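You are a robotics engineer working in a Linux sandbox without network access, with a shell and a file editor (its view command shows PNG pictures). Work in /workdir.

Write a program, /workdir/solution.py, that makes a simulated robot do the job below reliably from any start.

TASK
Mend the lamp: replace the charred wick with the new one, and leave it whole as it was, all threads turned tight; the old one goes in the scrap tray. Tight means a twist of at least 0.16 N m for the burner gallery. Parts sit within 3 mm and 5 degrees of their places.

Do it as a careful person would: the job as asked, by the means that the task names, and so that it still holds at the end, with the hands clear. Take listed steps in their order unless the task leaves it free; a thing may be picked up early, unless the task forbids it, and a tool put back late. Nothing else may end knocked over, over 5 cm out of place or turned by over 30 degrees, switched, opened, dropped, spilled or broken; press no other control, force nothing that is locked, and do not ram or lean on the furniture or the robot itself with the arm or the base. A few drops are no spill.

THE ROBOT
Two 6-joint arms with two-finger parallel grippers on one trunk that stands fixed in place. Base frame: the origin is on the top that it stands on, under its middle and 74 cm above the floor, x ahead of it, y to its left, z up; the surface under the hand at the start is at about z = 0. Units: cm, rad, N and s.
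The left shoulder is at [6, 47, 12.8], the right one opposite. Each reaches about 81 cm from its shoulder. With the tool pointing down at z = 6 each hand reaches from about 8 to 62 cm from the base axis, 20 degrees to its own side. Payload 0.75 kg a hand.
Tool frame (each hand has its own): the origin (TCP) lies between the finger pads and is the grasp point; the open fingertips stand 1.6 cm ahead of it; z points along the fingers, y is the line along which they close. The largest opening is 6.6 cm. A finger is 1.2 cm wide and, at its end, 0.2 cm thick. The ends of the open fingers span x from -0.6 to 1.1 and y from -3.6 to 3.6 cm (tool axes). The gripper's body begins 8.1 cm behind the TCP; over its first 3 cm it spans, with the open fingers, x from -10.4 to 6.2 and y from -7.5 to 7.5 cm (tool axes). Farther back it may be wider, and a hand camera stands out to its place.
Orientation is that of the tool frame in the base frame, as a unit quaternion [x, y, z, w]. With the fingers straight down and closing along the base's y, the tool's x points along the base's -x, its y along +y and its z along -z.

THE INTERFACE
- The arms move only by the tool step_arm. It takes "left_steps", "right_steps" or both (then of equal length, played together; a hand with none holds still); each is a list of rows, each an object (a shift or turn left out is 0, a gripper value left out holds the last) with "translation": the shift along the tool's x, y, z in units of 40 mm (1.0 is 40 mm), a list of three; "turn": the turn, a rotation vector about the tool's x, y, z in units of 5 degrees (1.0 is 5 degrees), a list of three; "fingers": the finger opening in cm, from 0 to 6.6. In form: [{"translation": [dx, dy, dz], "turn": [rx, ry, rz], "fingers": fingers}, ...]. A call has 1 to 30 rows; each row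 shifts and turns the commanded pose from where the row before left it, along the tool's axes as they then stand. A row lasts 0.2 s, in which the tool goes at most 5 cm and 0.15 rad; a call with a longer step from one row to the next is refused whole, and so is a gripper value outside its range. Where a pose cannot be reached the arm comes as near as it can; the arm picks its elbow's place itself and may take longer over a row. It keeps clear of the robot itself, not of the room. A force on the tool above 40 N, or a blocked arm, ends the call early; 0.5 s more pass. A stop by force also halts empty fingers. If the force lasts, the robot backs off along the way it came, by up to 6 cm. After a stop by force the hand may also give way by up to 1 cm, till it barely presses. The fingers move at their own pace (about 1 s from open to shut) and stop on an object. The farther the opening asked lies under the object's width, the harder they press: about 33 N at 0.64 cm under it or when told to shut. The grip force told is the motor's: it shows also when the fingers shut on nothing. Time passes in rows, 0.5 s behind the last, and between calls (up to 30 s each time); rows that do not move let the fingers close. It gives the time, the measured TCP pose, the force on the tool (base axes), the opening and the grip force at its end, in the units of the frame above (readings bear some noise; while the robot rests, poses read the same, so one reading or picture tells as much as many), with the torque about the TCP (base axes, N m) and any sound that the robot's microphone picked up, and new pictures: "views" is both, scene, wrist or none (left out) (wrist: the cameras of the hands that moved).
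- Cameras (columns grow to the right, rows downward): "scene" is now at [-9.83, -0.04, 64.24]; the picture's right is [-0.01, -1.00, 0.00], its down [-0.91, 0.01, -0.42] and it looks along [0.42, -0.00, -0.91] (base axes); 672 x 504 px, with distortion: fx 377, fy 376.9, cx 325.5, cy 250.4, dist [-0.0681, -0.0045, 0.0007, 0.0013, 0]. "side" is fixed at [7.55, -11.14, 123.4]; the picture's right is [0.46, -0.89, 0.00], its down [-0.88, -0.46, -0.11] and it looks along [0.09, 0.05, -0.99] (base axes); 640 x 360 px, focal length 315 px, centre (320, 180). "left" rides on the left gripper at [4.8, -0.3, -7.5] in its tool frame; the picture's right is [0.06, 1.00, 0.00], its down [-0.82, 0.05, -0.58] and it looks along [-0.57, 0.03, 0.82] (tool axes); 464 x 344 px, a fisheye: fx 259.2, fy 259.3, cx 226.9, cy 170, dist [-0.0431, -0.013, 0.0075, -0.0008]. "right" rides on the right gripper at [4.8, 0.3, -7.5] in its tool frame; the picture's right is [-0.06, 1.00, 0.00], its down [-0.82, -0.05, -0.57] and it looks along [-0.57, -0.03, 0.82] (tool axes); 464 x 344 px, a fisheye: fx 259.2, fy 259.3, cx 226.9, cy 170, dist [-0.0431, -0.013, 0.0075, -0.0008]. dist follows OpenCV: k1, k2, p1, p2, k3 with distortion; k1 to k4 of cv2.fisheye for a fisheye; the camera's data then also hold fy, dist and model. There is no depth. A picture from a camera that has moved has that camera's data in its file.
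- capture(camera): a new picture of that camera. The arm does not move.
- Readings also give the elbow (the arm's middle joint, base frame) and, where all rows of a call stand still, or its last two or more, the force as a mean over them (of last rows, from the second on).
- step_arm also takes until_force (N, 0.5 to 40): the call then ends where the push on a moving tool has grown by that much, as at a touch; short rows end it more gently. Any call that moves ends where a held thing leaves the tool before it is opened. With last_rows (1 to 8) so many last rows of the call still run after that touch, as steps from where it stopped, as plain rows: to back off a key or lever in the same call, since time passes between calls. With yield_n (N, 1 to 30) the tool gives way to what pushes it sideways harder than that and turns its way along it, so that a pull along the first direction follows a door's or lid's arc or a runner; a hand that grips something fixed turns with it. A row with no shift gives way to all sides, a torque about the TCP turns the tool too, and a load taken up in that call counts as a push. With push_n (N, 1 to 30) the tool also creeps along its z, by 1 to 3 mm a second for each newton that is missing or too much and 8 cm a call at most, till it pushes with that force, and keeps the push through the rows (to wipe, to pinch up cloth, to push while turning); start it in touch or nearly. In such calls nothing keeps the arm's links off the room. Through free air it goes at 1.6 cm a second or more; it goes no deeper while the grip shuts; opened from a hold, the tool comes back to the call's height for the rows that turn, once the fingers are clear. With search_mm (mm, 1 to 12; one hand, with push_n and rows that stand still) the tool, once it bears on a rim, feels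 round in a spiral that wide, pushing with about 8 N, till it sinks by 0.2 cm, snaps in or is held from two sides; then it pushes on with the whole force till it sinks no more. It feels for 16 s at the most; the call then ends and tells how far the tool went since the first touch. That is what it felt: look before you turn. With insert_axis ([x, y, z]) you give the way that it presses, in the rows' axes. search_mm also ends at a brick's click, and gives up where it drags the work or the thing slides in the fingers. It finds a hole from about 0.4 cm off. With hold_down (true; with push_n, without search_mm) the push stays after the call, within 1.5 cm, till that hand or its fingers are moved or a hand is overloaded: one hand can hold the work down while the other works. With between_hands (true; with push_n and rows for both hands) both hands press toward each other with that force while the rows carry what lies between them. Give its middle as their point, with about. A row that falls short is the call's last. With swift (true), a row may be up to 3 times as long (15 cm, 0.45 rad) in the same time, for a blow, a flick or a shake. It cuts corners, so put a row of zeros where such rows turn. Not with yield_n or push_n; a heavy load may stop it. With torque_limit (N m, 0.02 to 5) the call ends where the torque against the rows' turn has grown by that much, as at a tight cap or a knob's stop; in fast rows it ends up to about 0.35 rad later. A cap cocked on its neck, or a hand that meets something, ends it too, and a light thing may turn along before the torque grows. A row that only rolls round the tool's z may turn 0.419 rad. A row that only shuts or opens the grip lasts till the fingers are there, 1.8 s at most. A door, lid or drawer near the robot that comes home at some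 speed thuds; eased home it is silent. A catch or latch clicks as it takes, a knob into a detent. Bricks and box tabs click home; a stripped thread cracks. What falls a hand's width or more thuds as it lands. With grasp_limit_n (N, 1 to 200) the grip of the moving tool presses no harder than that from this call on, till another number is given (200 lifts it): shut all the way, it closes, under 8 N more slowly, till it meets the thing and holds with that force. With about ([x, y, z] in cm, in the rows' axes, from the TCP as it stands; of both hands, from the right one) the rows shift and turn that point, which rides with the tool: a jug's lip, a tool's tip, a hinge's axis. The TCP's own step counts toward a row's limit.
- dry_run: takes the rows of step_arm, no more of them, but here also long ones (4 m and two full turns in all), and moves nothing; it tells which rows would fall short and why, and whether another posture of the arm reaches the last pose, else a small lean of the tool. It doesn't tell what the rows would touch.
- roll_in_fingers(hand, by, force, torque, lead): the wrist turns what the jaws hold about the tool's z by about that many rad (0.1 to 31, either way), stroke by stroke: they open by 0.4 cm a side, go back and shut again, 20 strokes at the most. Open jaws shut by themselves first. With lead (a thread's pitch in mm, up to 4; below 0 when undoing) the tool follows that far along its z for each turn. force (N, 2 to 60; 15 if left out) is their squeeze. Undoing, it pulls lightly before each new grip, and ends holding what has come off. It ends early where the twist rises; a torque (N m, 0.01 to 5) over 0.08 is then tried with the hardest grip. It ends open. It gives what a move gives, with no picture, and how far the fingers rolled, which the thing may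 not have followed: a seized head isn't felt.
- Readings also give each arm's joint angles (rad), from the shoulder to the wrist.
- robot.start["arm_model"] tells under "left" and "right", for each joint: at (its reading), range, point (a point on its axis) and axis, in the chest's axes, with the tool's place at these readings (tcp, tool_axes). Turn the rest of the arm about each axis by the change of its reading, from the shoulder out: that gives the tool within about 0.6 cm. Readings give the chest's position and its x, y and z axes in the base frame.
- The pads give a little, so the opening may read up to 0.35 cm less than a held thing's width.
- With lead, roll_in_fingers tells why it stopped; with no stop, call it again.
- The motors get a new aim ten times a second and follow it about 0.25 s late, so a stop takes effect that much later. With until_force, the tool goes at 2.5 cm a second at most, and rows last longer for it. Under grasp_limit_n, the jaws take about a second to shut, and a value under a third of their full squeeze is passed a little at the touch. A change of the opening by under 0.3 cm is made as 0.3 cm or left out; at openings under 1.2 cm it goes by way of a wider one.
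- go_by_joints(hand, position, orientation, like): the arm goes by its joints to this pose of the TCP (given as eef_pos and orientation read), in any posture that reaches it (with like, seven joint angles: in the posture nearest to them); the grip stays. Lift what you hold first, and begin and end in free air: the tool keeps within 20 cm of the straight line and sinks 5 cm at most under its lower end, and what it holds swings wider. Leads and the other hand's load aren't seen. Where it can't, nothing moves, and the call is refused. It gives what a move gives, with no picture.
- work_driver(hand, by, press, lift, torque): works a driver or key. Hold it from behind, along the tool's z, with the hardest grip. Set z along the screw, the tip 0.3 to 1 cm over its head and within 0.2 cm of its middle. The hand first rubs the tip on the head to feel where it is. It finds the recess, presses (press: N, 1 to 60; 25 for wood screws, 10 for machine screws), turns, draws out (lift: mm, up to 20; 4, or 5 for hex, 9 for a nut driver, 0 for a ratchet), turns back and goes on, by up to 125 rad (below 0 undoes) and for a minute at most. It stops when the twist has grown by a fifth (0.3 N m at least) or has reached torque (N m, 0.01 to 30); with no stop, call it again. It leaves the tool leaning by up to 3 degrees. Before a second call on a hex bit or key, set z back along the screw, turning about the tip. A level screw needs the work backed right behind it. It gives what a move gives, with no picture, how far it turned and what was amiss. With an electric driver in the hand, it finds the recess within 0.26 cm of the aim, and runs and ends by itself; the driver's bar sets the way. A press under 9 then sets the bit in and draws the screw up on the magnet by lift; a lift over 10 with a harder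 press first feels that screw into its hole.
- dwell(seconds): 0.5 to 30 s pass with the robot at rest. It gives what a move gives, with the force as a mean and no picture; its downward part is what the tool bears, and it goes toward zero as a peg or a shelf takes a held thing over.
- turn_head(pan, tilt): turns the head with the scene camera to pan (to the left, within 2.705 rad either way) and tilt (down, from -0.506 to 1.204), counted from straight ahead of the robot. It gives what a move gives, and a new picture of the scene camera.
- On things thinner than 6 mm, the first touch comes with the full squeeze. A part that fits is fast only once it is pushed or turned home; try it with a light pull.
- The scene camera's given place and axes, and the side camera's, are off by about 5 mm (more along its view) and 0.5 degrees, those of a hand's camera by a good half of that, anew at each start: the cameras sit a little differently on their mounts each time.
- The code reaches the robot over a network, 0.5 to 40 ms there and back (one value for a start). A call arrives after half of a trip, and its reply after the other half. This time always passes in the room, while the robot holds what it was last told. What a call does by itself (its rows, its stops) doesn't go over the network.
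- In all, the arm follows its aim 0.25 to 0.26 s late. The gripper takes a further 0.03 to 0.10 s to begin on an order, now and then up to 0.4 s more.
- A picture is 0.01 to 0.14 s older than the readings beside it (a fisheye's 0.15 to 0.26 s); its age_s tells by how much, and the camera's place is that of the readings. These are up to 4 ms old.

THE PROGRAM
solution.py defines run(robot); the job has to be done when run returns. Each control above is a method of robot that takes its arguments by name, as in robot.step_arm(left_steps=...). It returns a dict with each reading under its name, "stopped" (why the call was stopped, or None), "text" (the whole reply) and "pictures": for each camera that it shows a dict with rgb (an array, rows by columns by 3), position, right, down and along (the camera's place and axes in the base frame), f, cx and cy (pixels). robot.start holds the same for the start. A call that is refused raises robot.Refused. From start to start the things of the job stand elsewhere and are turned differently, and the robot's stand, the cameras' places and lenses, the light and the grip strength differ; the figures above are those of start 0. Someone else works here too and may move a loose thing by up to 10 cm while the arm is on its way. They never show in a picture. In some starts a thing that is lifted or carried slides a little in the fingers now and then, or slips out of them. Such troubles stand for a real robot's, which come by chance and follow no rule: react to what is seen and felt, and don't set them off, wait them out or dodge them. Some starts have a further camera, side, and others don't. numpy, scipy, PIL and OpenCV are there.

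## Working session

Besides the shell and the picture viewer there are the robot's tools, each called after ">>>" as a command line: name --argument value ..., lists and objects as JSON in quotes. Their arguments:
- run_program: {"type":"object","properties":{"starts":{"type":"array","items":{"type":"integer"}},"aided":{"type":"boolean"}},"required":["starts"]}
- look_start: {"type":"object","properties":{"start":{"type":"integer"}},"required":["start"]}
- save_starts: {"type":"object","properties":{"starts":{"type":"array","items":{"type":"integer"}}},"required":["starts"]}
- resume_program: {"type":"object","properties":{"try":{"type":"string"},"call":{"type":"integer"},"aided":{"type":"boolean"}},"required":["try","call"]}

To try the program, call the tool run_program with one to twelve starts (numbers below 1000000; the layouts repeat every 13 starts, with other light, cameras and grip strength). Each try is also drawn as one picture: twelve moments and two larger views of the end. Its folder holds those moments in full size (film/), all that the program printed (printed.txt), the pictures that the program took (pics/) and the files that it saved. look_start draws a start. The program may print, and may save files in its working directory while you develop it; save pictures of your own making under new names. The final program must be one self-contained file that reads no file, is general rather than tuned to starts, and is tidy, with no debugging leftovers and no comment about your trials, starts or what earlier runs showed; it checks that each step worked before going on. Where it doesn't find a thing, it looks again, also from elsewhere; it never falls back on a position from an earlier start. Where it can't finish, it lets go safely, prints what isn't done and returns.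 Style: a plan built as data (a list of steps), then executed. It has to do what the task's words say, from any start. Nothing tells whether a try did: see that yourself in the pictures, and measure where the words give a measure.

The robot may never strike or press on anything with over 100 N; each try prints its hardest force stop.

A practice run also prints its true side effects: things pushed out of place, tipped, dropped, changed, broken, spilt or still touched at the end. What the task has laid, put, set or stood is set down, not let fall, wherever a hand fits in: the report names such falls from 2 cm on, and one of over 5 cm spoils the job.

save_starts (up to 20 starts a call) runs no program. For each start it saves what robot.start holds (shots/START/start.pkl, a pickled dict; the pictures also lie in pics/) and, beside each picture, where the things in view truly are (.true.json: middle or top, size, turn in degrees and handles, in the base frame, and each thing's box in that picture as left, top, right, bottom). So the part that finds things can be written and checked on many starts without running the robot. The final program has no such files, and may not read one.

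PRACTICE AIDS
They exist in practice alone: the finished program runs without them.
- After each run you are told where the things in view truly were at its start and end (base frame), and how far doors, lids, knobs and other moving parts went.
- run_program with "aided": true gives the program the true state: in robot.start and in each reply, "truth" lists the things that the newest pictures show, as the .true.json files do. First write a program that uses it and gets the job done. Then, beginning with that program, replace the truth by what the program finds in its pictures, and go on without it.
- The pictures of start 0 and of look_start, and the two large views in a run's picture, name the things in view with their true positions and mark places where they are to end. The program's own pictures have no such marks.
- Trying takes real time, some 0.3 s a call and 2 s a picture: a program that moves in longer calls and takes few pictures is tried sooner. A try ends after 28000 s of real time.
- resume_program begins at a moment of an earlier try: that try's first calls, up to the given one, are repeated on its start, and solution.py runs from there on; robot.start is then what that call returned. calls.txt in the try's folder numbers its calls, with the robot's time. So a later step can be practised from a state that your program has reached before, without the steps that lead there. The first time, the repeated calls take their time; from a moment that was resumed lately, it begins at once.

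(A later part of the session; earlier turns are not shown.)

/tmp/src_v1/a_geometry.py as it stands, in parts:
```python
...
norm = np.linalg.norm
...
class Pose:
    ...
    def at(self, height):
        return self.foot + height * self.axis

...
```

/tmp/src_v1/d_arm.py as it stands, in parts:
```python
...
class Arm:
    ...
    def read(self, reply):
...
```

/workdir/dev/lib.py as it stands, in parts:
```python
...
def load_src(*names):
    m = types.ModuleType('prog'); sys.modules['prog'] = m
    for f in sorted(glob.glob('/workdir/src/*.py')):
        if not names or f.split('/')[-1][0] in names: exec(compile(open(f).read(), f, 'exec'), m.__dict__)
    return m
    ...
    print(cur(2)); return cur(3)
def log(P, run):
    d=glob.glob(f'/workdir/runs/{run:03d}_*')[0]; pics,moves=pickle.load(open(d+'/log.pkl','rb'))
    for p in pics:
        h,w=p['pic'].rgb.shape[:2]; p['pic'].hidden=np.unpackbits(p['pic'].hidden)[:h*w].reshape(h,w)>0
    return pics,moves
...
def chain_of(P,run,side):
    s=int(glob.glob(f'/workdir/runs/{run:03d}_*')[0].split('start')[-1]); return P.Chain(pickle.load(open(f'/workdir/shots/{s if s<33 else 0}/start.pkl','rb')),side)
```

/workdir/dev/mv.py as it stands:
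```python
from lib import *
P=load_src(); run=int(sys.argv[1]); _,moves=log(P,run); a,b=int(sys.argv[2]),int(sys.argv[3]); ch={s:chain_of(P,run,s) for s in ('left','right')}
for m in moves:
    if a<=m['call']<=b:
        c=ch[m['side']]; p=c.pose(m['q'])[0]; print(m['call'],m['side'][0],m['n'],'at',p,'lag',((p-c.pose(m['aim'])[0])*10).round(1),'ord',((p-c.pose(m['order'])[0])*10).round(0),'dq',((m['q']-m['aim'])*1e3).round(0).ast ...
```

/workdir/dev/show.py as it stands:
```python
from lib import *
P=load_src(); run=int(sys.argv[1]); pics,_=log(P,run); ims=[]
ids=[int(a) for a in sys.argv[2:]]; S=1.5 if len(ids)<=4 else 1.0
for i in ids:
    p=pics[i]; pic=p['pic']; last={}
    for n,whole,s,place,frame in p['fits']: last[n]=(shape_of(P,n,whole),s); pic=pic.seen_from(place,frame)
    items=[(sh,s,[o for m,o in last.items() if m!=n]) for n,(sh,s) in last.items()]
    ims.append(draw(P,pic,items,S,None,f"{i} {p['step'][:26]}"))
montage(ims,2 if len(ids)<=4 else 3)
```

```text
truly, at the start (base frame, cm): lamp base middle [14.4, -5.5, 7.0], turned -89.0 degrees; new wick middle [-7.4, -9.3, 1.8], turned -106.0 degrees; lamp chimney middle [14.4, -5.5, 17.9], turned -89.0 degrees; lamp shade middle [14.4, -5.5, 17.3], turned -89.0 degrees; flame spreader middle [14.4, -5.5, 13.9], turned -89.0 degrees; scrap top [10.9, -26.6, 0.4], turned -98.0 degrees; leaflet middle [37.4, -34.9, 13.3], turned -94.0 degrees; scrap tray middle [10.9, -26.6, 1.1], turned -98.0 degrees
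truly, at the end (base frame, cm): lamp base middle [14.4, -6.4, 7.0], turned -89.0 degrees; new wick middle [14.4, -6.4, 12.2], turned -115.0 degrees; lamp chimney middle [14.4, -6.4, 17.9], turned -87.0 degrees; lamp shade middle [14.6, -6.3, 17.3], turned -91.0 degrees; burner gallery middle [14.4, -6.4, 11.2], turned -95.0 degrees; flame spreader middle [14.4, -6.4, 13.9], turned -70.0 degrees; charred wick middle [11.7, -26.7, 2.2], turned -93.0 degrees; scrap top [11.0, -26.5, 0.4], turned -98.0 degrees; leaflet middle [37.4, -34.9, 13.3], turned -94.0 degrees
.05] n=181 share=0.91 | err [ 0.46  0.33 -0.11] true tilt 0
     fit #56 lamp: at [14.79 -6.06  6.82] moved [ 0.06  0.04 -0.15] tilt [0.47 0.43] n=112 share=0.92 | err [ 0.39  0.34 -0.18] true tilt 0
     [742] right feel (-4.6000000000000005, 0.6) {} past -0.10 off [ 0.05  0.36 -0.  ] mm F [0.54 7.18 9.12] w 3.98
     right jaws (6.6,) -> 6.58 F [-0.17 -1.27 -0.55]
     fit #57 lamp: at [14.75 -6.12  6.95] moved [-0.05 -0.05  0.12] tilt [0.66 0.62] n=186 share=0.96 | err [ 0.35  0.28 -0.05] true tilt 0
     sight1.0 #57 chimney: at [14.77 -6.05 17.87] moved [-0.11 -0.06 -0.02] tilt [-0.04 -0.5 ] n=171 share=0.95 | err [ 0.37  0.35 -0.03] true tilt 0
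  the chimney sits 2.3 mm and 1.3 degrees from its place
== 16 at call 748 t=1285.9 cpu=38: put the shade on
     [749] right travel [34.91 -1.76 13.83] z [ 0.23  0.36 -0.91] q [57. 20. 83. -1. 53. -1.] err [ 0.32 -0.38  0.19]
     sight2.0 #58 shade: at [36.38  0.53  3.75] moved [ 0.02  0.03 -0.01] tilt [-0.02 -0.11] n=169 share=0.88 | err [ 0.48  0.33 -0.35] true tilt 0
     right jaws (0, 20) -> 5.66 F [ -5.98 -10.39  -0.1 ]
     sight1.0 #59 shade: at [36.23  0.41  6.32] moved [-0.09 -0.11  0.08] tilt [0.02 0.47] n=155 share=0.71 | err [ 0.33  0.21 -0.28] true tilt 0
     [763] right travel [15.09 -5.74 35.14] z [ 0.08  0.41 -0.91] q [78. -1. 70. -1. 87. -1.] err [-0.6   0.02  0.04]
     sight1.0 #60 shade: at [14.43 -5.79 30.25] moved [-0.01  0.05 -0.33] tilt [ 0.25 -0.4 ] n=192 share=0.86 | err [ 0.43  0.31 -0.15] true tilt 0
     [822] right feel (-11.8, 0.6) {} past -0.00 off [ 1.09  0.26 -0.02] mm F [-0.88  2.06  9.85] w 5.66
     right jaws (6.6,) -> 6.61 F [-0.43  1.43 -1.48]
     fit #61 lamp: at [14.89 -5.99  6.95] moved [0.14 0.13 0.  ] tilt [-0.38 -0.39] n=202 share=0.59 | err [ 0.49  0.41 -0.05] true tilt 0
     sight3 #61 lamp: at [14.9  -5.97  6.94] moved [ 0.15  0.14 -0.  ] tilt [-0.41 -0.42] n=203 share=0.59 | err [ 0.5   0.43 -0.06] true tilt 0
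     sight12 #61 lamp: at [14.9  -5.97  6.94] moved [ 0.15  0.14 -0.  ] tilt [-0.41 -0.42] n=203 share=0.59 | err [ 0.5   0.43 -0.06] true tilt 0
     sight1.0 #61 shade: at [15.02 -5.97 17.24] moved [ 0.2   0.07 -0.01] tilt [-0.12 -0.04] n=104 share=0.73 | err [ 0.42  0.33 -0.06] true tilt 0
  the shade sits 2.4 mm and 0.5 degrees from its place
== 17 at call 828 t=1390.5 cpu=44: check the lamp and stand clear
     [830] right travel [ 30.   -47.01  36.  ] z [ 0.34  0.   -0.94] q [ -1. -31.  94.   1.  97.  -2.] err [-0.37 -0.    0.85]
ALL DONE 830

start 11: the program ran to its end; ended at 1102 s after 644 calls; force stops 1, the hardest at 40 N; side effects: ol spreader is still touched; picture: runs/036_start11/film.png
truly, at the start (base frame, cm): lamp base middle [16.4, -13.2, 7.0], turned -89.0 degrees; new wick middle [6.1, -25.1, 1.8], turned -91.0 degrees; lamp chimney middle [16.4, -13.2, 17.9], turned -89.0 degrees; lamp shade middle [16.4, -13.2, 17.3], turned -89.0 degrees; burner gallery middle [16.4, -13.2, 11.2], turned -89.0 degrees; flame spreader middle [16.4, -13.2, 13.9], turned -89.0 degrees; scrap top [19.0, -31.1, 0.4], turned -99.0 degrees; leaflet middle [43.7, -38.0, 13.3], turned -94.0 degrees; scrap tray middle [19.0, -31.1, 1.1], turned -99.0 degrees
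truly, at the end (base frame, cm): lamp base middle [16.5, -13.6, 7.0], turned -90.0 degrees; new wick middle [16.5, -13.6, 12.2], turned -109.0 degrees; lamp chimney middle [6.0, 11.9, 6.8], turned -76.0 degrees; lamp shade middle [39.9, -2.9, 4.1], turned -109.0 degrees; burner gallery middle [16.5, -13.6, 11.2], turned -119.0 degrees; flame spreader middle [16.6, -13.6, 14.0], turned -115.0 degrees; charred wick middle [19.3, -31.7, 2.2], turned -114.0 degrees; scrap top [19.0, -31.1, 0.4], turned -99.0 degrees; scrap tray middle [19.0, -31.1, 1.1], turned -99.0 degrees; wooden holder middle [2.7, 18.6, 0.8], turned -127.0 degrees; leaflet middle [43.7, -38.0, 13.3], turned -94.0 degrees
] err [-0.09  0.19  0.3 ]
     fit #46 lamp: at [ 16.71 -13.17   6.96] moved [ 0.01 -0.01  0.  ] tilt [0.06 0.07] n=515 share=0.98 | err [ 0.21  0.43 -0.04] true tilt 0
     right jaws (0, 200) -> 5.51 F [-0.54 -2.51  2.73]
     right jaws (6.6,) -> 6.6 F [-0.36 -0.07 -0.07]
  the gallery is tight at 0.32 N m
     fit #47 lamp: at [ 16.63 -13.2    6.98] moved [-0.08 -0.03  0.02] tilt [ 0.1  -0.01] n=502 share=0.97 | err [ 0.13  0.4  -0.02] true tilt 0
     sight1.0 #47 burner gallery: at [ 16.74 -13.1   10.87] moved [ 0.1   0.1  -0.31] tilt [ 0.22 -0.51] n=96 share=0.86 | err [ 0.24  0.5  -0.33] true tilt 0
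  the burner gallery sits 3.4 mm and 0.5 degrees from its place
== 13 at call 606 t=1044.5 cpu=33: press the flame spreader in
     [608] right travel [ -2.29 -14.01   9.15] z [-0.15  0.21 -0.97] q [102.  -6. 126.   2.  47. -31.] err [ 0.22 -0.19 -0.05]
     sight2.0 #48 flame spreader: at [ -3.41 -12.33   0.71] moved [-0.32  0.54 -0.73] tilt [-0.34  0.43] n=71 share=0.73 | err [-0.21  0.87 -0.99] true tilt 0
     right jaws (0, 200) -> 3.27 F [-1.35  3.33  0.28]
     sight1.0 #49 flame spreader: at [ -3.06 -13.11   3.93] moved [ 0.34 -0.68  0.81] tilt [0.28 0.65] n=81 share=1.00 | err [ 0.14  0.39 -0.17] true tilt 0
     [619] right travel [ 16.87 -12.53  18.35] z [ 0.08  0.24 -0.97] q [ 74.  -9. 110.  -5.  65.  -3.] err [-0.41  0.2   0.23]
     sight1.0 #50 flame spreader: at [ 16.24 -13.04  17.46] moved [-0.01 -0.02  0.03] tilt [ 0.45 -0.09] n=77 share=0.94 | err [ 0.14  0.46 -0.04] true tilt 1
     fit #50 lamp: at [ 16.66 -13.27   6.97] moved [ 0.03 -0.06 -0.01] tilt [0.18 0.36] n=339 share=0.98 | err [ 0.16  0.33 -0.03] true tilt 0
     sight1.0 #51 flame spreader: at [ 16.6  -13.24  16.91] moved [-0.   -0.02  0.01] tilt [0.45 0.86] n=76 share=0.94 | err [ 0.2   0.46 -0.09] true tilt 0
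     fit #51 lamp: at [ 16.67 -13.26   6.97] moved [0.01 0.01 0.  ] tilt [0.15 0.15] n=348 share=0.98 | err [ 0.17  0.34 -0.03] true tilt 0
     [637] right feel (-1.9000000000000015, 0.6) {} past -0.10 off [ 0.5   0.65 -0.  ] mm F [-0.66  0.33 12.29] w 3.2
     [644] t=1102.2 step_arm stopped=stopped in row 3 (right hand): the force on the tool passed its limit at 40 N (the readings are from after the stop); the commanded pose is now the measured one heard=None
  the right arm was stopped: stopped in row 3 (right hand): the force on the tool passed its limit at 40 N (the readings are from after the stop); the commanded pose is now the measured one
NOT DONE from 13

start 12: the program ran to its end; ended at 1395 s after 828 calls; force stops 0; side effects: none; picture: runs/036_start12/film.png
truly, at the start (base frame, cm): lamp base middle [18.4, 1.1, 7.0], turned -67.0 degrees; new wick middle [0.6, -18.5, 1.8], turned -81.0 degrees; lamp chimney middle [18.4, 1.1, 17.9], turned -67.0 degrees; lamp shade middle [18.4, 1.1, 17.3], turned -67.0 degrees; burner gallery middle [18.4, 1.1, 11.2], turned -67.0 degrees; flame spreader middle [18.4, 1.1, 13.9], turned -67.0 degrees; scrap top [15.1, -20.6, 0.4], turned -64.0 degrees; leaflet middle [37.5, -37.7, 13.3], turned -97.0 degrees; scrap tray middle [15.1, -20.6, 1.1], turned -64.0 degrees
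truly, at the end (base frame, cm): lamp base middle [18.6, 0.8, 7.0], turned -68.0 degrees; new wick middle [18.6, 0.9, 12.2], turned -70.0 degrees; lamp chimney middle [18.6, 0.8, 17.9], turned -67.0 degrees; lamp shade middle [18.7, 0.9, 17.3], turned -71.0 degrees; burner gallery middle [18.6, 0.8, 11.2], turned -90.0 degrees; flame spreader middle [18.6, 0.8, 13.9], turned -70.0 degrees; charred wick middle [15.9, -20.6, 2.2], turned -75.0 degrees; scrap top [15.1, -20.6, 0.4], turned -64.0 degrees; leaflet middle [37.5, -37.7, 13.3], turned -97.0 degrees
 tilt [ 0.24 -0.52] n=172 share=0.88 | err [ 0.43 -0.27 -0.01] true tilt 0
     fit #56 lamp: at [18.91  0.5   7.01] moved [ 0.07  0.05 -0.06] tilt [0.73 0.5 ] n=106 share=1.00 | err [ 0.31 -0.3   0.01] true tilt 0
     sight1.0 #57 chimney: at [19.13  0.54 23.72] moved [-0.01 -0.02  0.  ] tilt [0.86 0.74] n=165 share=0.83 | err [ 0.33 -0.36  0.02] true tilt 1
     fit #57 lamp: at [18.83  0.41  7.02] moved [-0.08 -0.09  0.01] tilt [1.24 0.63] n=113 share=0.98 | err [ 0.23 -0.39  0.02] true tilt 0
     [742] right feel (-4.6000000000000005, 0.6) {} past -0.02 off [-0.14  0.32 -0.  ] mm F [ 3.91 11.99  5.92] w 4.03
     right jaws (6.6,) -> 6.6 F [-1.12 -3.19 -3.27]
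     fit #58 lamp: at [18.86  0.42  7.04] moved [0.03 0.01 0.02] tilt [0.68 0.96] n=183 share=1.00 | err [ 0.26 -0.38  0.04] true tilt 0
     sight1.0 #58 chimney: at [18.95  0.44 17.95] moved [-0.04 -0.17 -0.03] tilt [-0.09 -0.39] n=168 share=0.96 | err [ 0.35 -0.36  0.05] true tilt 0
  the chimney sits 3.1 mm and 1.6 degrees from its place
== 16 at call 748 t=1282.3 cpu=40: put the shade on
     [749] right travel [42.71 -3.24 13.54] z [ 0.34  0.41 -0.85] q [49. 23. 80.  3. 45.  0.] err [ 0.41 -0.19  0.28]
     sight2.0 #59 shade: at [44.94 -0.6   3.85] moved [ 0.01 -0.    0.01] tilt [-0.21 -0.08] n=170 share=0.89 | err [ 0.24 -0.2  -0.25] true tilt 0
     right jaws (0, 20) -> 5.71 F [ -7.85 -10.41   0.12]
     sight1.0 #60 shade: at [44.82 -0.71  6.37] moved [-0.12 -0.06  0.08] tilt [ 0.41 -0.04] n=134 share=0.65 | err [ 0.22 -0.31 -0.23] true tilt 0
     [760] right travel [19.15  0.9  35.18] z [ 0.13  0.5  -0.86] q [74. 10. 57.  2. 82.  0.] err [-0.21 -0.02  0.09]
     sight1.0 #61 shade: at [18.95  0.76 30.68] moved [-0.02 -0.03 -0.04] tilt [-0.08  0.63] n=140 share=0.68 | err [ 0.45 -0.34 -0.02] true tilt 1
     [819] right feel (-11.8, 0.6) {} past 0.04 off [ 0.13 -0.01 -0.  ] mm F [0.67 4.3  8.7 ] w 5.68
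     right jaws (6.6,) -> 6.6 F [ 0.66  0.86 -2.07]
     fit #62 lamp: at [19.01  0.57  6.87] moved [ 0.15  0.15 -0.17] tilt [0.11 0.43] n=217 share=0.67 | err [ 0.41 -0.23 -0.13] true tilt 0
     sight1.0 #62 shade: at [19.08  0.68 17.22] moved [0.04 0.03 0.05] tilt [-0.21 -0.35] n=116 share=0.81 | err [ 0.38 -0.22 -0.08] true tilt 0
  the shade sits 0.6 mm and 0.8 degrees from its place
== 17 at call 826 t=1383.5 cpu=42: check the lamp and stand clear
     [828] right travel [ 30. -47.  36.] z [ 0.34  0.   -0.94] q [ -3. -32.  95.   5.  96.  -1.] err [-0.55 -0.11  0.26]
ALL DONE 828
```

```bash
cd /workdir; for s in 1 2 3 4 5 6 7 8 9 10 11 12; do echo "--- $s: $(grep -A8 'pull the flame' runs/036_start$s/printed.txt | grep -E 'pop|feel' | cut -c1-110 | tr -s ' ' | tr '\n' '|')"; grep -E 'snap|tight at' runs/036_start$s/printed.txt | tr -s ' ' | tr '\n' '|'; echo; done
python - <<'EOF'
s=open('dev/lib.py').read()
s=s.replace("""def log(P, run):
    d=glob.glob(f'/workdir/runs/{run:03d}_*')[0];""","""def rdir(run):
    r,_,s=str(run).partition('/'); return glob.glob(f'/workdir/runs/{int(r):03d}_start{s or "*"}')[0]
def log(P, run):
    d=rdir(run);""").replace("glob.glob(f'/workdir/runs/{run:03d}_*')[0].split('start')","rdir(run).split('start')")
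open('dev/lib.py','w').write(s)
for f in ('show','mv'):
    s=open(f'dev/{f}.py').read().replace('run=int(sys.argv[1])','run=sys.argv[1]'); open(f'dev/{f}.py','w').write(s)
EOF
cd dev; python mv.py 36/1 125 160 | cut -c1-150; python mv.py 36/8 282 297 | cut -c1-150
```

```text
--- 1:  [150] right feel (-9, 0.7) {'lag': 2.2} past 0.73 off [-1.37 -7.04 0.06] mm F [ -1.92 -7.4 -21.87] w 3|

--- 2:  [142] t=290.1 step_arm stopped=None heard=pop| [142] right feel (-9, 0.7) {'lag': 2.2} past 0.99 off [-0.96 -3.45 0.03] mm F [-2.85 -6.96 -8.17] w 3.4|
 the gallery is tight at 0.67 N m| [674] t=1151.2 step_arm stopped=None heard=snap|
--- 3:  [139] t=298.9 step_arm stopped=None heard=pop| [140] right feel (-9, 0.7) {'lag': 2.2} past 0.80 off [-0.15 -1.44 0.01] mm F [-0.26 -2.57 -6.74] w 3.39|

--- 4:  [145] t=322.0 step_arm stopped=None heard=pop| [145] right feel (-9, 0.7) {'lag': 2.2} past 0.84 off [ 0.71 -1.3 0. ] mm F [-1.62 -5.28 -9.07] w 3.4|
 the gallery is tight at 0.31 N m| [657] t=1169.4 step_arm stopped=None heard=snap|
--- 5:  [142] t=309.7 step_arm stopped=None heard=pop| [144] right feel (-9, 0.7) {'lag': 2.2} past 0.90 off [ 0.06 0.02 -0. ] mm F [-0.09 0.74 -5.96] w 3.38|
 the gallery is tight at 0.39 N m| [690] t=1170.8 step_arm stopped=None heard=snap|
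--- 6:  [137] t=295.5 step_arm stopped=None heard=pop| [138] right feel (-9, 0.7) {'lag': 2.2} past 0.76 off [ 0.32 -0.41 0. ] mm F [-0.41 -0.21 -4.77] w 3.42|
 the gallery is tight at 0.75 N m| the flame spreader does not snap home|
--- 7:  [166] right feel (-9, 0.7) {'lag': 2.2} past 0.91 off [-2.39 -7.46 0.03] mm F [ -0.55 -2.29 -22.32] w 3|

--- 8:  [143] t=308.6 step_arm stopped=None heard=pop| [143] right feel (-9, 0.7) {'lag': 2.2} past 0.71 off [ 0.32 -2.82 0.01] mm F [-0.38 -3.87 -6.22] w 3.4|

--- 9:  [147] t=308.7 step_arm stopped=None heard=pop| [148] right feel (-9, 0.7) {'lag': 2.2} past 0.77 off [ 0.14 -0.06 -0. ] mm F [-0.53 -1.99 -5.25] w 3.39|
 the gallery is tight at 0.65 N m| [670] t=1181.4 step_arm stopped=None heard=snap|
--- 10:  [142] t=301.6 step_arm stopped=None heard=pop| [143] right feel (-9, 0.7) {'lag': 2.2} past 1.16 off [ 0.04 -2.51 0.03] mm F [-1.03 -5.8 -8. ] w 3.39|
 the gallery is tight at 0.48 N m| [680] t=1169.0 step_arm stopped=None heard=snap|
--- 11:  [144] t=298.5 step_arm stopped=None heard=pop| [146] right feel (-9, 0.7) {'lag': 2.2} past 0.97 off [-0.38 -2.62 0.02] mm F [ 0.33 -1.78 -6.95] w 3.4|
 the gallery is tight at 0.32 N m|
--- 12:  [141] t=301.9 step_arm stopped=None heard=pop| [142] right feel (-9, 0.7) {'lag': 2.2} past 0.86 off [ 0.57 -0.44 0. ] mm F [-0.32 -3.72 -5.77] w 3.37|
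 the gallery is tight at 0.31 N m| [681] t=1172.6 step_arm stopped=None heard=snap|
125 l 1 at [15.77 -0.98  4.17] lag [-0.6 -0.1  1.2] ord [ 3.  2. -3.] dq [ 0 -3  2 -9 -3  4] F [-1.  -2.1  3. ] T [-0.13 -0.09  0.02]
126 l 1 at [15.9  -1.02  4.02] lag [ 0.6 -0.5  2.2] ord [ 2.  6. -7.] dq [ 0 -5 -2  4  5  6] F [-1.8  7.3  3.2] T [ 0.03 -0.05 -0.06]
127 l 1 at [15.89 -1.    3.58] lag [ 0.5 -0.3  0.3] ord [ 3.  1. -3.] dq [ 0 -1 -3  3  7  8] F [-0.1 -0.2  4. ] T [0.16 0.17 0.08]
128 l 1 at [15.89 -0.98  3.42] lag [ 0.5 -0.1  1.2] ord [ 3.  2. -2.] dq [ 0 -4 -1  6  7  5] F [ 0.5 -1.7  4.1] T [ 0.14  0.12 -0.01]
129 l 1 at [15.94 -1.01  3.26] lag [ 1.  -0.4  2.1] ord [ 4.  1. -1.] dq [ 0 -4 -1  6  1  4] F [ 1.1 -1.5  5.4] T [ 0.15  0.12 -0.02]
130 l 1 at [15.98 -1.07  3.31] lag [ 1.3 -1.   5.1] ord [ 3.  4. -1.] dq [ 0 -8  0 11 -6 -5] F [-1.1  8.5  9.4] T [0.26 0.12 0.02]
131 l 1 at [15.98 -1.06  3.31] lag [ 1.9 -3.9 10. ] ord [ 5. -2.  7.] dq [ -1 -15  -7   7  -4  -4] F [-1.1 -0.4  8.8] T [0.13 0.02 0.04]
132 r 25 at [15.62 -7.86 22.19] lag [-1.7 -0.9  3.6] ord [ 3.  1. -8.] dq [  4 -16  10  -1 -12   8] F [3.  8.5 2.3] T [-0.01  0.01 -0.1 ]
134 r 4 at [16.09 -6.85 18.8 ] lag [ 0.3 -0.1  3.3] ord [-1.  0. -0.] dq [ 1 -6 -3 -4  2  5] F [-1.   0.6  3.3] T [-0.15  0.   -0.12]
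135 r 1 at [16.04 -6.97 18.55] lag [-0.2 -1.3  0.8] ord [ 1. -1. -1.] dq [ 1 -5  3 -3  2  1] F [-0.3  0.1  2.4] T [ 0.11 -0.05 -0.1 ]
136 r 1 at [15.94 -6.84 18.55] lag [-1.2 -0.   0.8] ord [-1. -4. -5.] dq [ 2 -1 -2  3  4  3] F [-2.7 -7.4 -2.5] T [-0.04 -0.04 -0.05]
137 r 6 at [16.3  -6.25 16.15] lag [ 0.8 -0.3  0.9] ord [-1. -0. -0.] dq [-4 -2  0  5  1  1] F [-0.8  0.8  3.7] T [-0.13  0.05 -0.06]
138 r 1 at [16.27 -6.2  16.11] lag [0.5 0.2 0.5] ord [ 2. -2. -2.] dq [ 1 -1  0 -5 -2  2] F [ 0.3 -3.1  1.1] T [0.   0.01 0.07]
141 r 1 at [16.26 -6.22 16.12] lag [-0.  -0.2 -2.3] ord [  0.  -3. -14.] dq [ 0  3  4  0 -4  0] F [ -0.5  -3.  -13.4] T [ 0.49 -0.04 -0.05]
142 r 1 at [16.24 -6.26 16.13] lag [-0.2 -0.6 -4.7] ord [  0.  -3. -17.] dq [ 1  5  9 -1 -8  1] F [ -0.2  -1.  -14.3] T [ 0.31 -0.09 -0.05]
143 r 1 at [16.22 -6.35 16.14] lag [-0.4 -1.5 -7.1] ord [  0.  -4. -19.] dq [ 0  8 12  0 -7  2] F [ -1.   -2.9 -17.3] T [ 0.43 -0.13 -0.08]
144 r 1 at [16.19 -6.59 16.12] lag [-0.7 -4.  -9.8] ord [ -0.  -6. -22.] dq [ 0  8 19 -2 -3  1] F [ -1.   -4.3 -18. ] T [ 0.33 -0.06 -0.04]
145 r 1 at [16.15 -6.75 16.12] lag [ -1.1  -5.6 -12.3] ord [ -1.  -8. -25.] dq [ 0 10 23 -1  1  2] F [ -1.7  -7.2 -19.8] T [ 0.34 -0.14 -0.05]
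146 r 1 at [16.12 -6.89 16.14] lag [ -1.4  -7.  -14.6] ord [ -1.  -9. -27.] dq [-1 11 28 -1  2  1] F [ -2.8  -9.  -21.9] T [ 0.31 -0.12 -0.06]
147 r 1 at [16.12 -6.94 16.25] lag [ -1.4  -7.5 -16. ] ord [ -1. -10. -28.] dq [-1 14 28 -1  5  1] F [ -2.5  -8.6 -21.1] T [ 0.15 -0.05 -0.02]
148 r 1 at [16.11 -6.92 16.46] lag [ -1.5  -7.3 -16.4] ord [ -1.  -9. -29.] dq [-1 15 28  0  6  0] F [ -2.6  -9.2 -21.2] T [ 0.15 -0.05 -0.05]
149 r 1 at [16.12 -6.89 16.62] lag [ -1.4  -7.  -17.3] ord [ -1.  -9. -30.] dq [-1 17 29  0  3  0] F [ -2.3  -8.8 -21.4] T [ 0.23 -0.07 -0.08]
150 r 1 at [16.12 -6.89 16.8 ] lag [ -1.4  -7.  -18. ] ord [ -1.  -9. -30.] dq [-1 18 29  0  4  1] F [ -1.9  -7.4 -21.9] T [ 0.2  -0.03 -0.02]
151 r 3 at [16.19 -6.66 16.61] lag [ -0.7  -4.7 -10.4] ord [ -1.  -7. -23.] dq [ 0 13 12 -2 12  2] F [  0.4  -0.1 -13.1] T [-0.19  0.06  0.06]
152 r 3 at [16.22 -6.56 16.63] lag [ -0.4  -3.7 -10.2] ord [ -1.  -9. -28.] dq [ 0 12 14 -3  4  2] F [ -0.   -1.9 -16.8] T [-0.19  0.09  0.04]
153 r 3 at [16.2  -6.49 16.67] lag [-0.6 -3.  -9.8] ord [ -1.  -9. -31.] dq [ 0 12 14  0  0  0] F [  0.1   0.3 -17.9] T [-0.23 -0.12  0.  ]
154 r 3 at [16.25 -6.37 16.78] lag [-0.1 -1.8 -8.7] ord [ -1.  -8. -32.] dq [-1 13  9  0  1 -1] F [  0.3  -2.4 -20. ] T [-0.21  0.08  0.03]
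155 r 2 at [16.25 -6.37 16.81] lag [-0.1 -1.8 -8.4] ord [ -1.  -8. -34.] dq [-1 12 10  1 -2 -1] F [  0.7   0.9 -19.8] T [-0.15  0.08  0.09]
156 r 5 at [16.28 -6.22 18.09] lag [  0.2  -0.4 -11.1] ord [ -0.  -6. -39.] dq [ 0 19  9 -2 -4  2] F [  1.8   4.5 -22.7] T [ 0.34 -0.05  0.07]
157 r 3 at [16.28 -6.17 18.39] lag [ 0.2  0.1 -8.1] ord [  0.  -6. -38.] dq [ 1 16  3 -3  0  3] F [  2.6   4.  -23.2] T [ 0.33 -0.02  0.16]
158 r 2 at [16.21 -6.12 18.57] lag [-0.5  0.6 -6.3] ord [ -2.  -5. -38.] dq [ 1 14  0  2  1  1] F [  1.2   5.2 -21.6] T [ 0.18 -0.1   0.09]
159 r 2 at [16.19 -6.2  18.71] lag [-0.7 -0.2 -4.9] ord [  0.  -4. -35.] dq [ 0 10  1  4  3  2] F [  3.3  10.9 -17.4] T [0.04 0.02 0.03]
160 r 1 at [16.19 -6.21 18.82] lag [-0.7 -0.3 -3.8] ord [ -1.  -6. -38.] dq [0 8 1 4 3 1] F [  1.2   5.3 -21.1] T [ 0.06  0.02 -0.01]
282 r 50 at [  4.83 -27.64   6.2 ] lag [ 2.5 -1.5 -0.3] ord [ 5.  2. -1.] dq [ -8 -16  13  -5 -11  -8] F [ 1.7  6.8 -0.8] T [-0.1   0.    0.13]
284 r 2 at [  4.84 -27.65   4.07] lag [ 1.7 -1.6 -1.4] ord [6. 3. 1.] dq [  0   1   5 -10  -2  12] F [1.5 0.2 3. ] T [-0.1   0.12  0.03]
285 r 1 at [  4.72 -27.61   3.75] lag [ 0.3 -1.2 -0.8] ord [5. 2. 1.] dq [-1  0  3  0 -1 -2] F [-0.2  0.4  3. ] T [-0.07 -0.06 -0.05]
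286 r 1 at [  4.71 -27.37   3.6 ] lag [0.1 1.2 0.2] ord [ 6.  1. -0.] dq [-2 -1  0  3 -6 -7] F [ 1.5 -1.2  2.1] T [-0.01  0.05  0.04]
287 r 1 at [  4.78 -27.47   3.34] lag [0.7 0.2 0.1] ord [6. 3. 1.] dq [ 1  0 -1 -6  0 14] F [2.1 0.6 3.4] T [-0.11  0.04  0.04]
288 r 1 at [  4.71 -27.43   3.11] lag [-0.2  0.6  0.3] ord [4. 3. 2.] dq [-1 -1  0  2 -1  1] F [-1.1  0.4  3. ] T [-0.11 -0.08 -0.07]
289 r 1 at [  4.81 -27.45   2.84] lag [0.7 0.3 0.1] ord [5. 3. 1.] dq [ 1  0  0 -6 -1 11] F [0.1 1.2 2.4] T [-0.1  -0.04  0.02]
290 r 1 at [  4.84 -27.46   2.61] lag [0.9 0.2 0.3] ord [5. 3. 1.] dq [-2 -2  1 -4 -1  6] F [-1.3  0.6  3.3] T [-0.12 -0.03 -0.02]
291 r 1 at [  4.86 -27.44   2.55] lag [0.9 0.4 2.2] ord [7. 3. 3.] dq [-3 -6 -5 -4 11  5] F [ 2.8 -5.5 17.1] T [-0.26 -0.05  0.1 ]
292 r 1 at [  4.86 -27.37   2.39] lag [0.8 1.1 3.1] ord [6. 4. 4.] dq [-3 -9 -6 -3 12  4] F [ 2.9 -4.8 20.9] T [-0.3  -0.1   0.14]
293 r 1 at [  4.86 -27.27   2.21] lag [0.7 2.1 3.8] ord [6. 5. 5.] dq [ -1 -11  -8  -4  12   3] F [ 1.3 -4.7 21.7] T [-0.3  -0.13  0.1 ]
294 r 1 at [  4.86 -27.23   2.1 ] lag [0.5 2.5 5.2] ord [6. 5. 6.] dq [ -1 -19  -8  -3  13  -1] F [ 1.3 -5.3 25.4] T [-0.3  -0.1   0.17]
295 r 1 at [  4.88 -27.14   1.86] lag [0.6 3.4 5.3] ord [6. 6. 6.] dq [ -2 -16 -10  -2  14  -6] F [ 1.3 -5.3 26.6] T [-0.38 -0.09  0.15]
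296 r 1 at [  4.86 -27.11   1.72] lag [0.3 3.7 6.4] ord [6. 7. 8.] dq [ -1 -19 -13  -2  19  -3] F [ 2.9 -9.3 33.8] T [-0.43  0.26  0.34]
```

```bash
cd /workdir; grep -A22 '== 11' runs/036_start3/printed.txt | cut -c1-165; cd dev; cat > t.py <<'EOF'
from lib import *
P=load_src()
for s in range(1,13):
    pics,mv=log(P,f'36/{s}'); out=[]
    f=[m['F'][2] for m in mv if m['step'].startswith('pull the fl') and m['side']=='right']
    g=[m['F'][2] for m in mv if m['step'].startswith('press the fl') and m['side']=='right']
    print(s,'pull',min(f),'push',g and max(g), end=' ')
    prev=None
    for i,p in enumerate(pics):
        if p['held'] and p['side']=='right':
            t=p['truth'].get({'shade':'lamp shade','chimney':'lamp chimney'}.get(p['held'],p['held']))
            fit=[x for x in p['fits'] if x[0]==p['held']][-1][2]; tcp,tool=p['tool']; part={q.name:q for q in (P.SHADE,P.CHIMNEY,P.SPREADER,P.GALLERY,P.OLD_WICK,P.NEW_WICK)}[p['held']]
            d=tcp+tool@part.bite-fit.at(part.grip)
            if np.linalg.norm(d)>.35: out.append(f"#{i} {p['held'][:9]} {d.round(1)} s{fit.share:.2f}")
    print(' | '.join(out))
EOF
python t.py; python show.py 36/3 37 38 39 40 41 42
```

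```text
== 11 at call 371 t=729.1 cpu=29: put the burner gallery on
     [372] right travel [ -2.79 -22.55   8.18] z [ 0.  0. -1.] q [111. -11. 132.  -2.  60.  21.] err [ 0.17  0.07 -0.07]
     sight2.0 #37 burner gallery: at [ -2.74 -22.53   1.67] moved [ 0.05  0.02 -0.02] tilt [0.35 0.34] n=186 share=0.89 | err [ 0.46  0.37 -0.33] true tilt 0
     right jaws (0, 200) -> 5.62 F [-1.26  6.77 -0.35]
     sight1.0 #38 burner gallery: at [ -2.36 -22.9    3.68] moved [ 0.38 -0.41 -0.48] tilt [-6.74  2.68] n=84 share=0.28 | err [ 0.84 -0.1   0.58] true tilt 0
     [383] right travel [19.77 -0.88 18.34] z [ 0.   -0.01 -1.  ] q [75. 26. 62. -2. 94.  1.] err [-0.43  0.19  0.21]
     sight1.0 #39 burner gallery: at [19.16 -0.5  17.12] moved [-0.13  0.24 -0.88] tilt [ 4.02 -6.55] n=117 share=0.55 | err [0.46 0.3  0.22] true tilt 1
     fit #39 lamp: at [19.73 -1.02  7.  ] moved [ 0.   -0.02  0.01] tilt [0.16 0.11] n=276 share=0.98 | err [ 0.63 -0.02  0.  ] true tilt 0
     sight1.0 #40 burner gallery: at [19.47 -0.95 16.77] moved [-0.29  0.08 -0.73] tilt [ 6.65 -4.16] n=109 share=0.53 | err [0.37 0.15 0.37] true tilt 1
     fit #40 lamp: at [19.75 -1.01  7.03] moved [0.01 0.01 0.03] tilt [0.06 0.05] n=289 share=0.97 | err [ 0.65 -0.01  0.03] true tilt 0
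     [410] right feel (-4.500000000000001, 0.6) {} past -1.11 off [-0.31  0.27  0.  ] mm F [ 2.06  8.7  10.97] w 5.62
     [412] right travel [19.8  -0.95 18.38] z [-0. -0. -1.] q [74. 25. 64. -2. 92.  1.] err [ 0.   -0.04 -0.02]
     sight1.0 #41 burner gallery: at [19.32 -1.14 17.25] moved [-0.44 -0.11 -0.56] tilt [ 8.5  -1.62] n=110 share=0.51 | err [ 0.12 -0.04  0.55] true tilt 0
     fit #41 lamp: at [19.75 -1.01  6.99] moved [ 0.01  0.   -0.03] tilt [0.02 0.1 ] n=282 share=0.98 | err [ 0.65  0.09 -0.01] true tilt 0
     [434] right feel (-4.500000000000001, 0.6) {} past -1.17 off [-0.36  0.05  0.  ] mm F [ 1.55  6.99 11.31] w 5.62
     [436] right travel [19.8  -0.94 18.34] z [-0. -0. -1.] q [75. 25. 63. -2. 92.  1.] err [0.01 0.09 0.02]
     sight1.0 #42 burner gallery: at [19.34 -1.01 17.22] moved [-0.43 -0.12 -0.6 ] tilt [ 8.   -1.83] n=111 share=0.52 | err [ 0.14 -0.01  0.62] true tilt 0
     fit #42 lamp: at [19.72 -1.05  7.02] moved [-0.04 -0.04  0.03] tilt [0.21 0.1 ] n=275 share=0.98 | err [0.62 0.05 0.02] true tilt 0
     [450] right feel (-4.500000000000001, 0.6) {} past -3.41 off [-0.33  0.26  0.  ] mm F [0.81 2.11 7.82] w 5.62
     [452] right travel [19.8  -0.98 18.37] z [-0. -0. -1.] q [74. 25. 63. -2. 93.  1.] err [ 0.01 -0.06 -0.06]
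     sight1.0 #43 burner gallery: at [19.31 -1.22 17.2 ] moved [-0.44 -0.14 -0.57] tilt [ 8.11 -1.09] n=116 share=0.54 | err [ 0.11 -0.12  0.6 ] true tilt 0
     fit #43 lamp: at [19.72 -1.06  7.01] moved [ 0.   -0.01 -0.01] tilt [0.1  0.05] n=285 share=0.97 | err [0.62 0.04 0.01] true tilt 0
     [465] right feel (-4.500000000000001, 0.6) {} past -3.39 off [ 0.87  0.05 -0.  ] mm F [ 2.15  8.5  10.24] w 5.62
1 pull -23.16 push [] #20 flame spr [0.3 0.7 0.2] s0.63
2 pull -20.04 push 26.87 #48 flame spr [-0.5 -0.2  0.6] s0.90 | #49 flame spr [-0.2 -0.5  0.6] s0.97
3 pull -16.27 push [] #12 shade [0.  0.1 0.5] s0.71 | #38 burner ga [-0.3  0.4  0.5] s0.28 | #39 burner ga [ 0.1 -0.1  0.9] s0.55 | #40 burner ga [0.3 0.  0.8] s0.53 | #41 burner ga [0.4 0.2 0.6] s0.51 | #42 burner ga [0.4 0.2 0.7] s0.52 | #43 burner ga [0.4 0.2 0.6] s0.54 | #44 burner ga [0.4 0.2 0.7] s0.50 | #45 burner ga [0.4 0.2 0.7] s0.50
4 pull -20.64 push 24.95 #53 chimney [-0.  -0.1  0.5] s0.88 | #54 chimney [-0.  -0.1  0.5] s0.86
5 pull -10.9 push 22.7 #31 charred w [ 0.1  0.2 -0.4] s1.00 | #32 charred w [ 0.1  0.1 -0.4] s1.00
6 pull -12.21 push 27.57 #32 charred w [ 0.2  0.6 -0.5] s1.00 | #48 flame spr [-0.3  0.6 -0.8] s1.00 | #49 flame spr [ 0.1  0.7 -0.8] s0.90 | #50 flame spr [ 0.2  0.7 -0.8] s0.98
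7 pull -23.33 push [] #12 shade [0.  0.1 0.6] s0.87 | #20 flame spr [0.2 0.6 0.1] s0.60
8 pull -19.27 push [] #15 chimney [0.  0.2 0.4] s0.93 | #16 chimney [-0.1 -0.2  0.6] s0.68
9 pull -14.65 push 21.27 #48 flame spr [-0.3  0.6 -0.7] s0.99 | #49 flame spr [ 0.2  0.7 -0.8] s0.96
10 pull -21.74 push 22.99 #20 flame spr [ 0.2  0.6 -0.2] s0.63 | #21 flame spr [-0.2 -0.   0.3] s0.58 | #60 shade [0.  0.2 0.3] s0.86
11 pull -11.8 push 27.92 #31 charred w [ 0.1  0.4 -0.1] s1.00 | #32 charred w [ 0.2  0.3 -0.1] s1.00 | #41 burner ga [-0.  -0.1 -0.4] s0.90 | #49 flame spr [-0.3  0.4 -0.8] s1.00 | #50 flame spr [ 0.2  0.5 -0.8] s0.94 | #51 flame spr [ 0.2  0.6 -0.8] s0.94
12 pull -17.26 push 22.24 #55 chimney [-0.   0.3  0.3] s0.91 | #56 chimney [0.1 0.2 0.3] s0.88 | #57 chimney [0.1 0.2 0.3] s0.83
```

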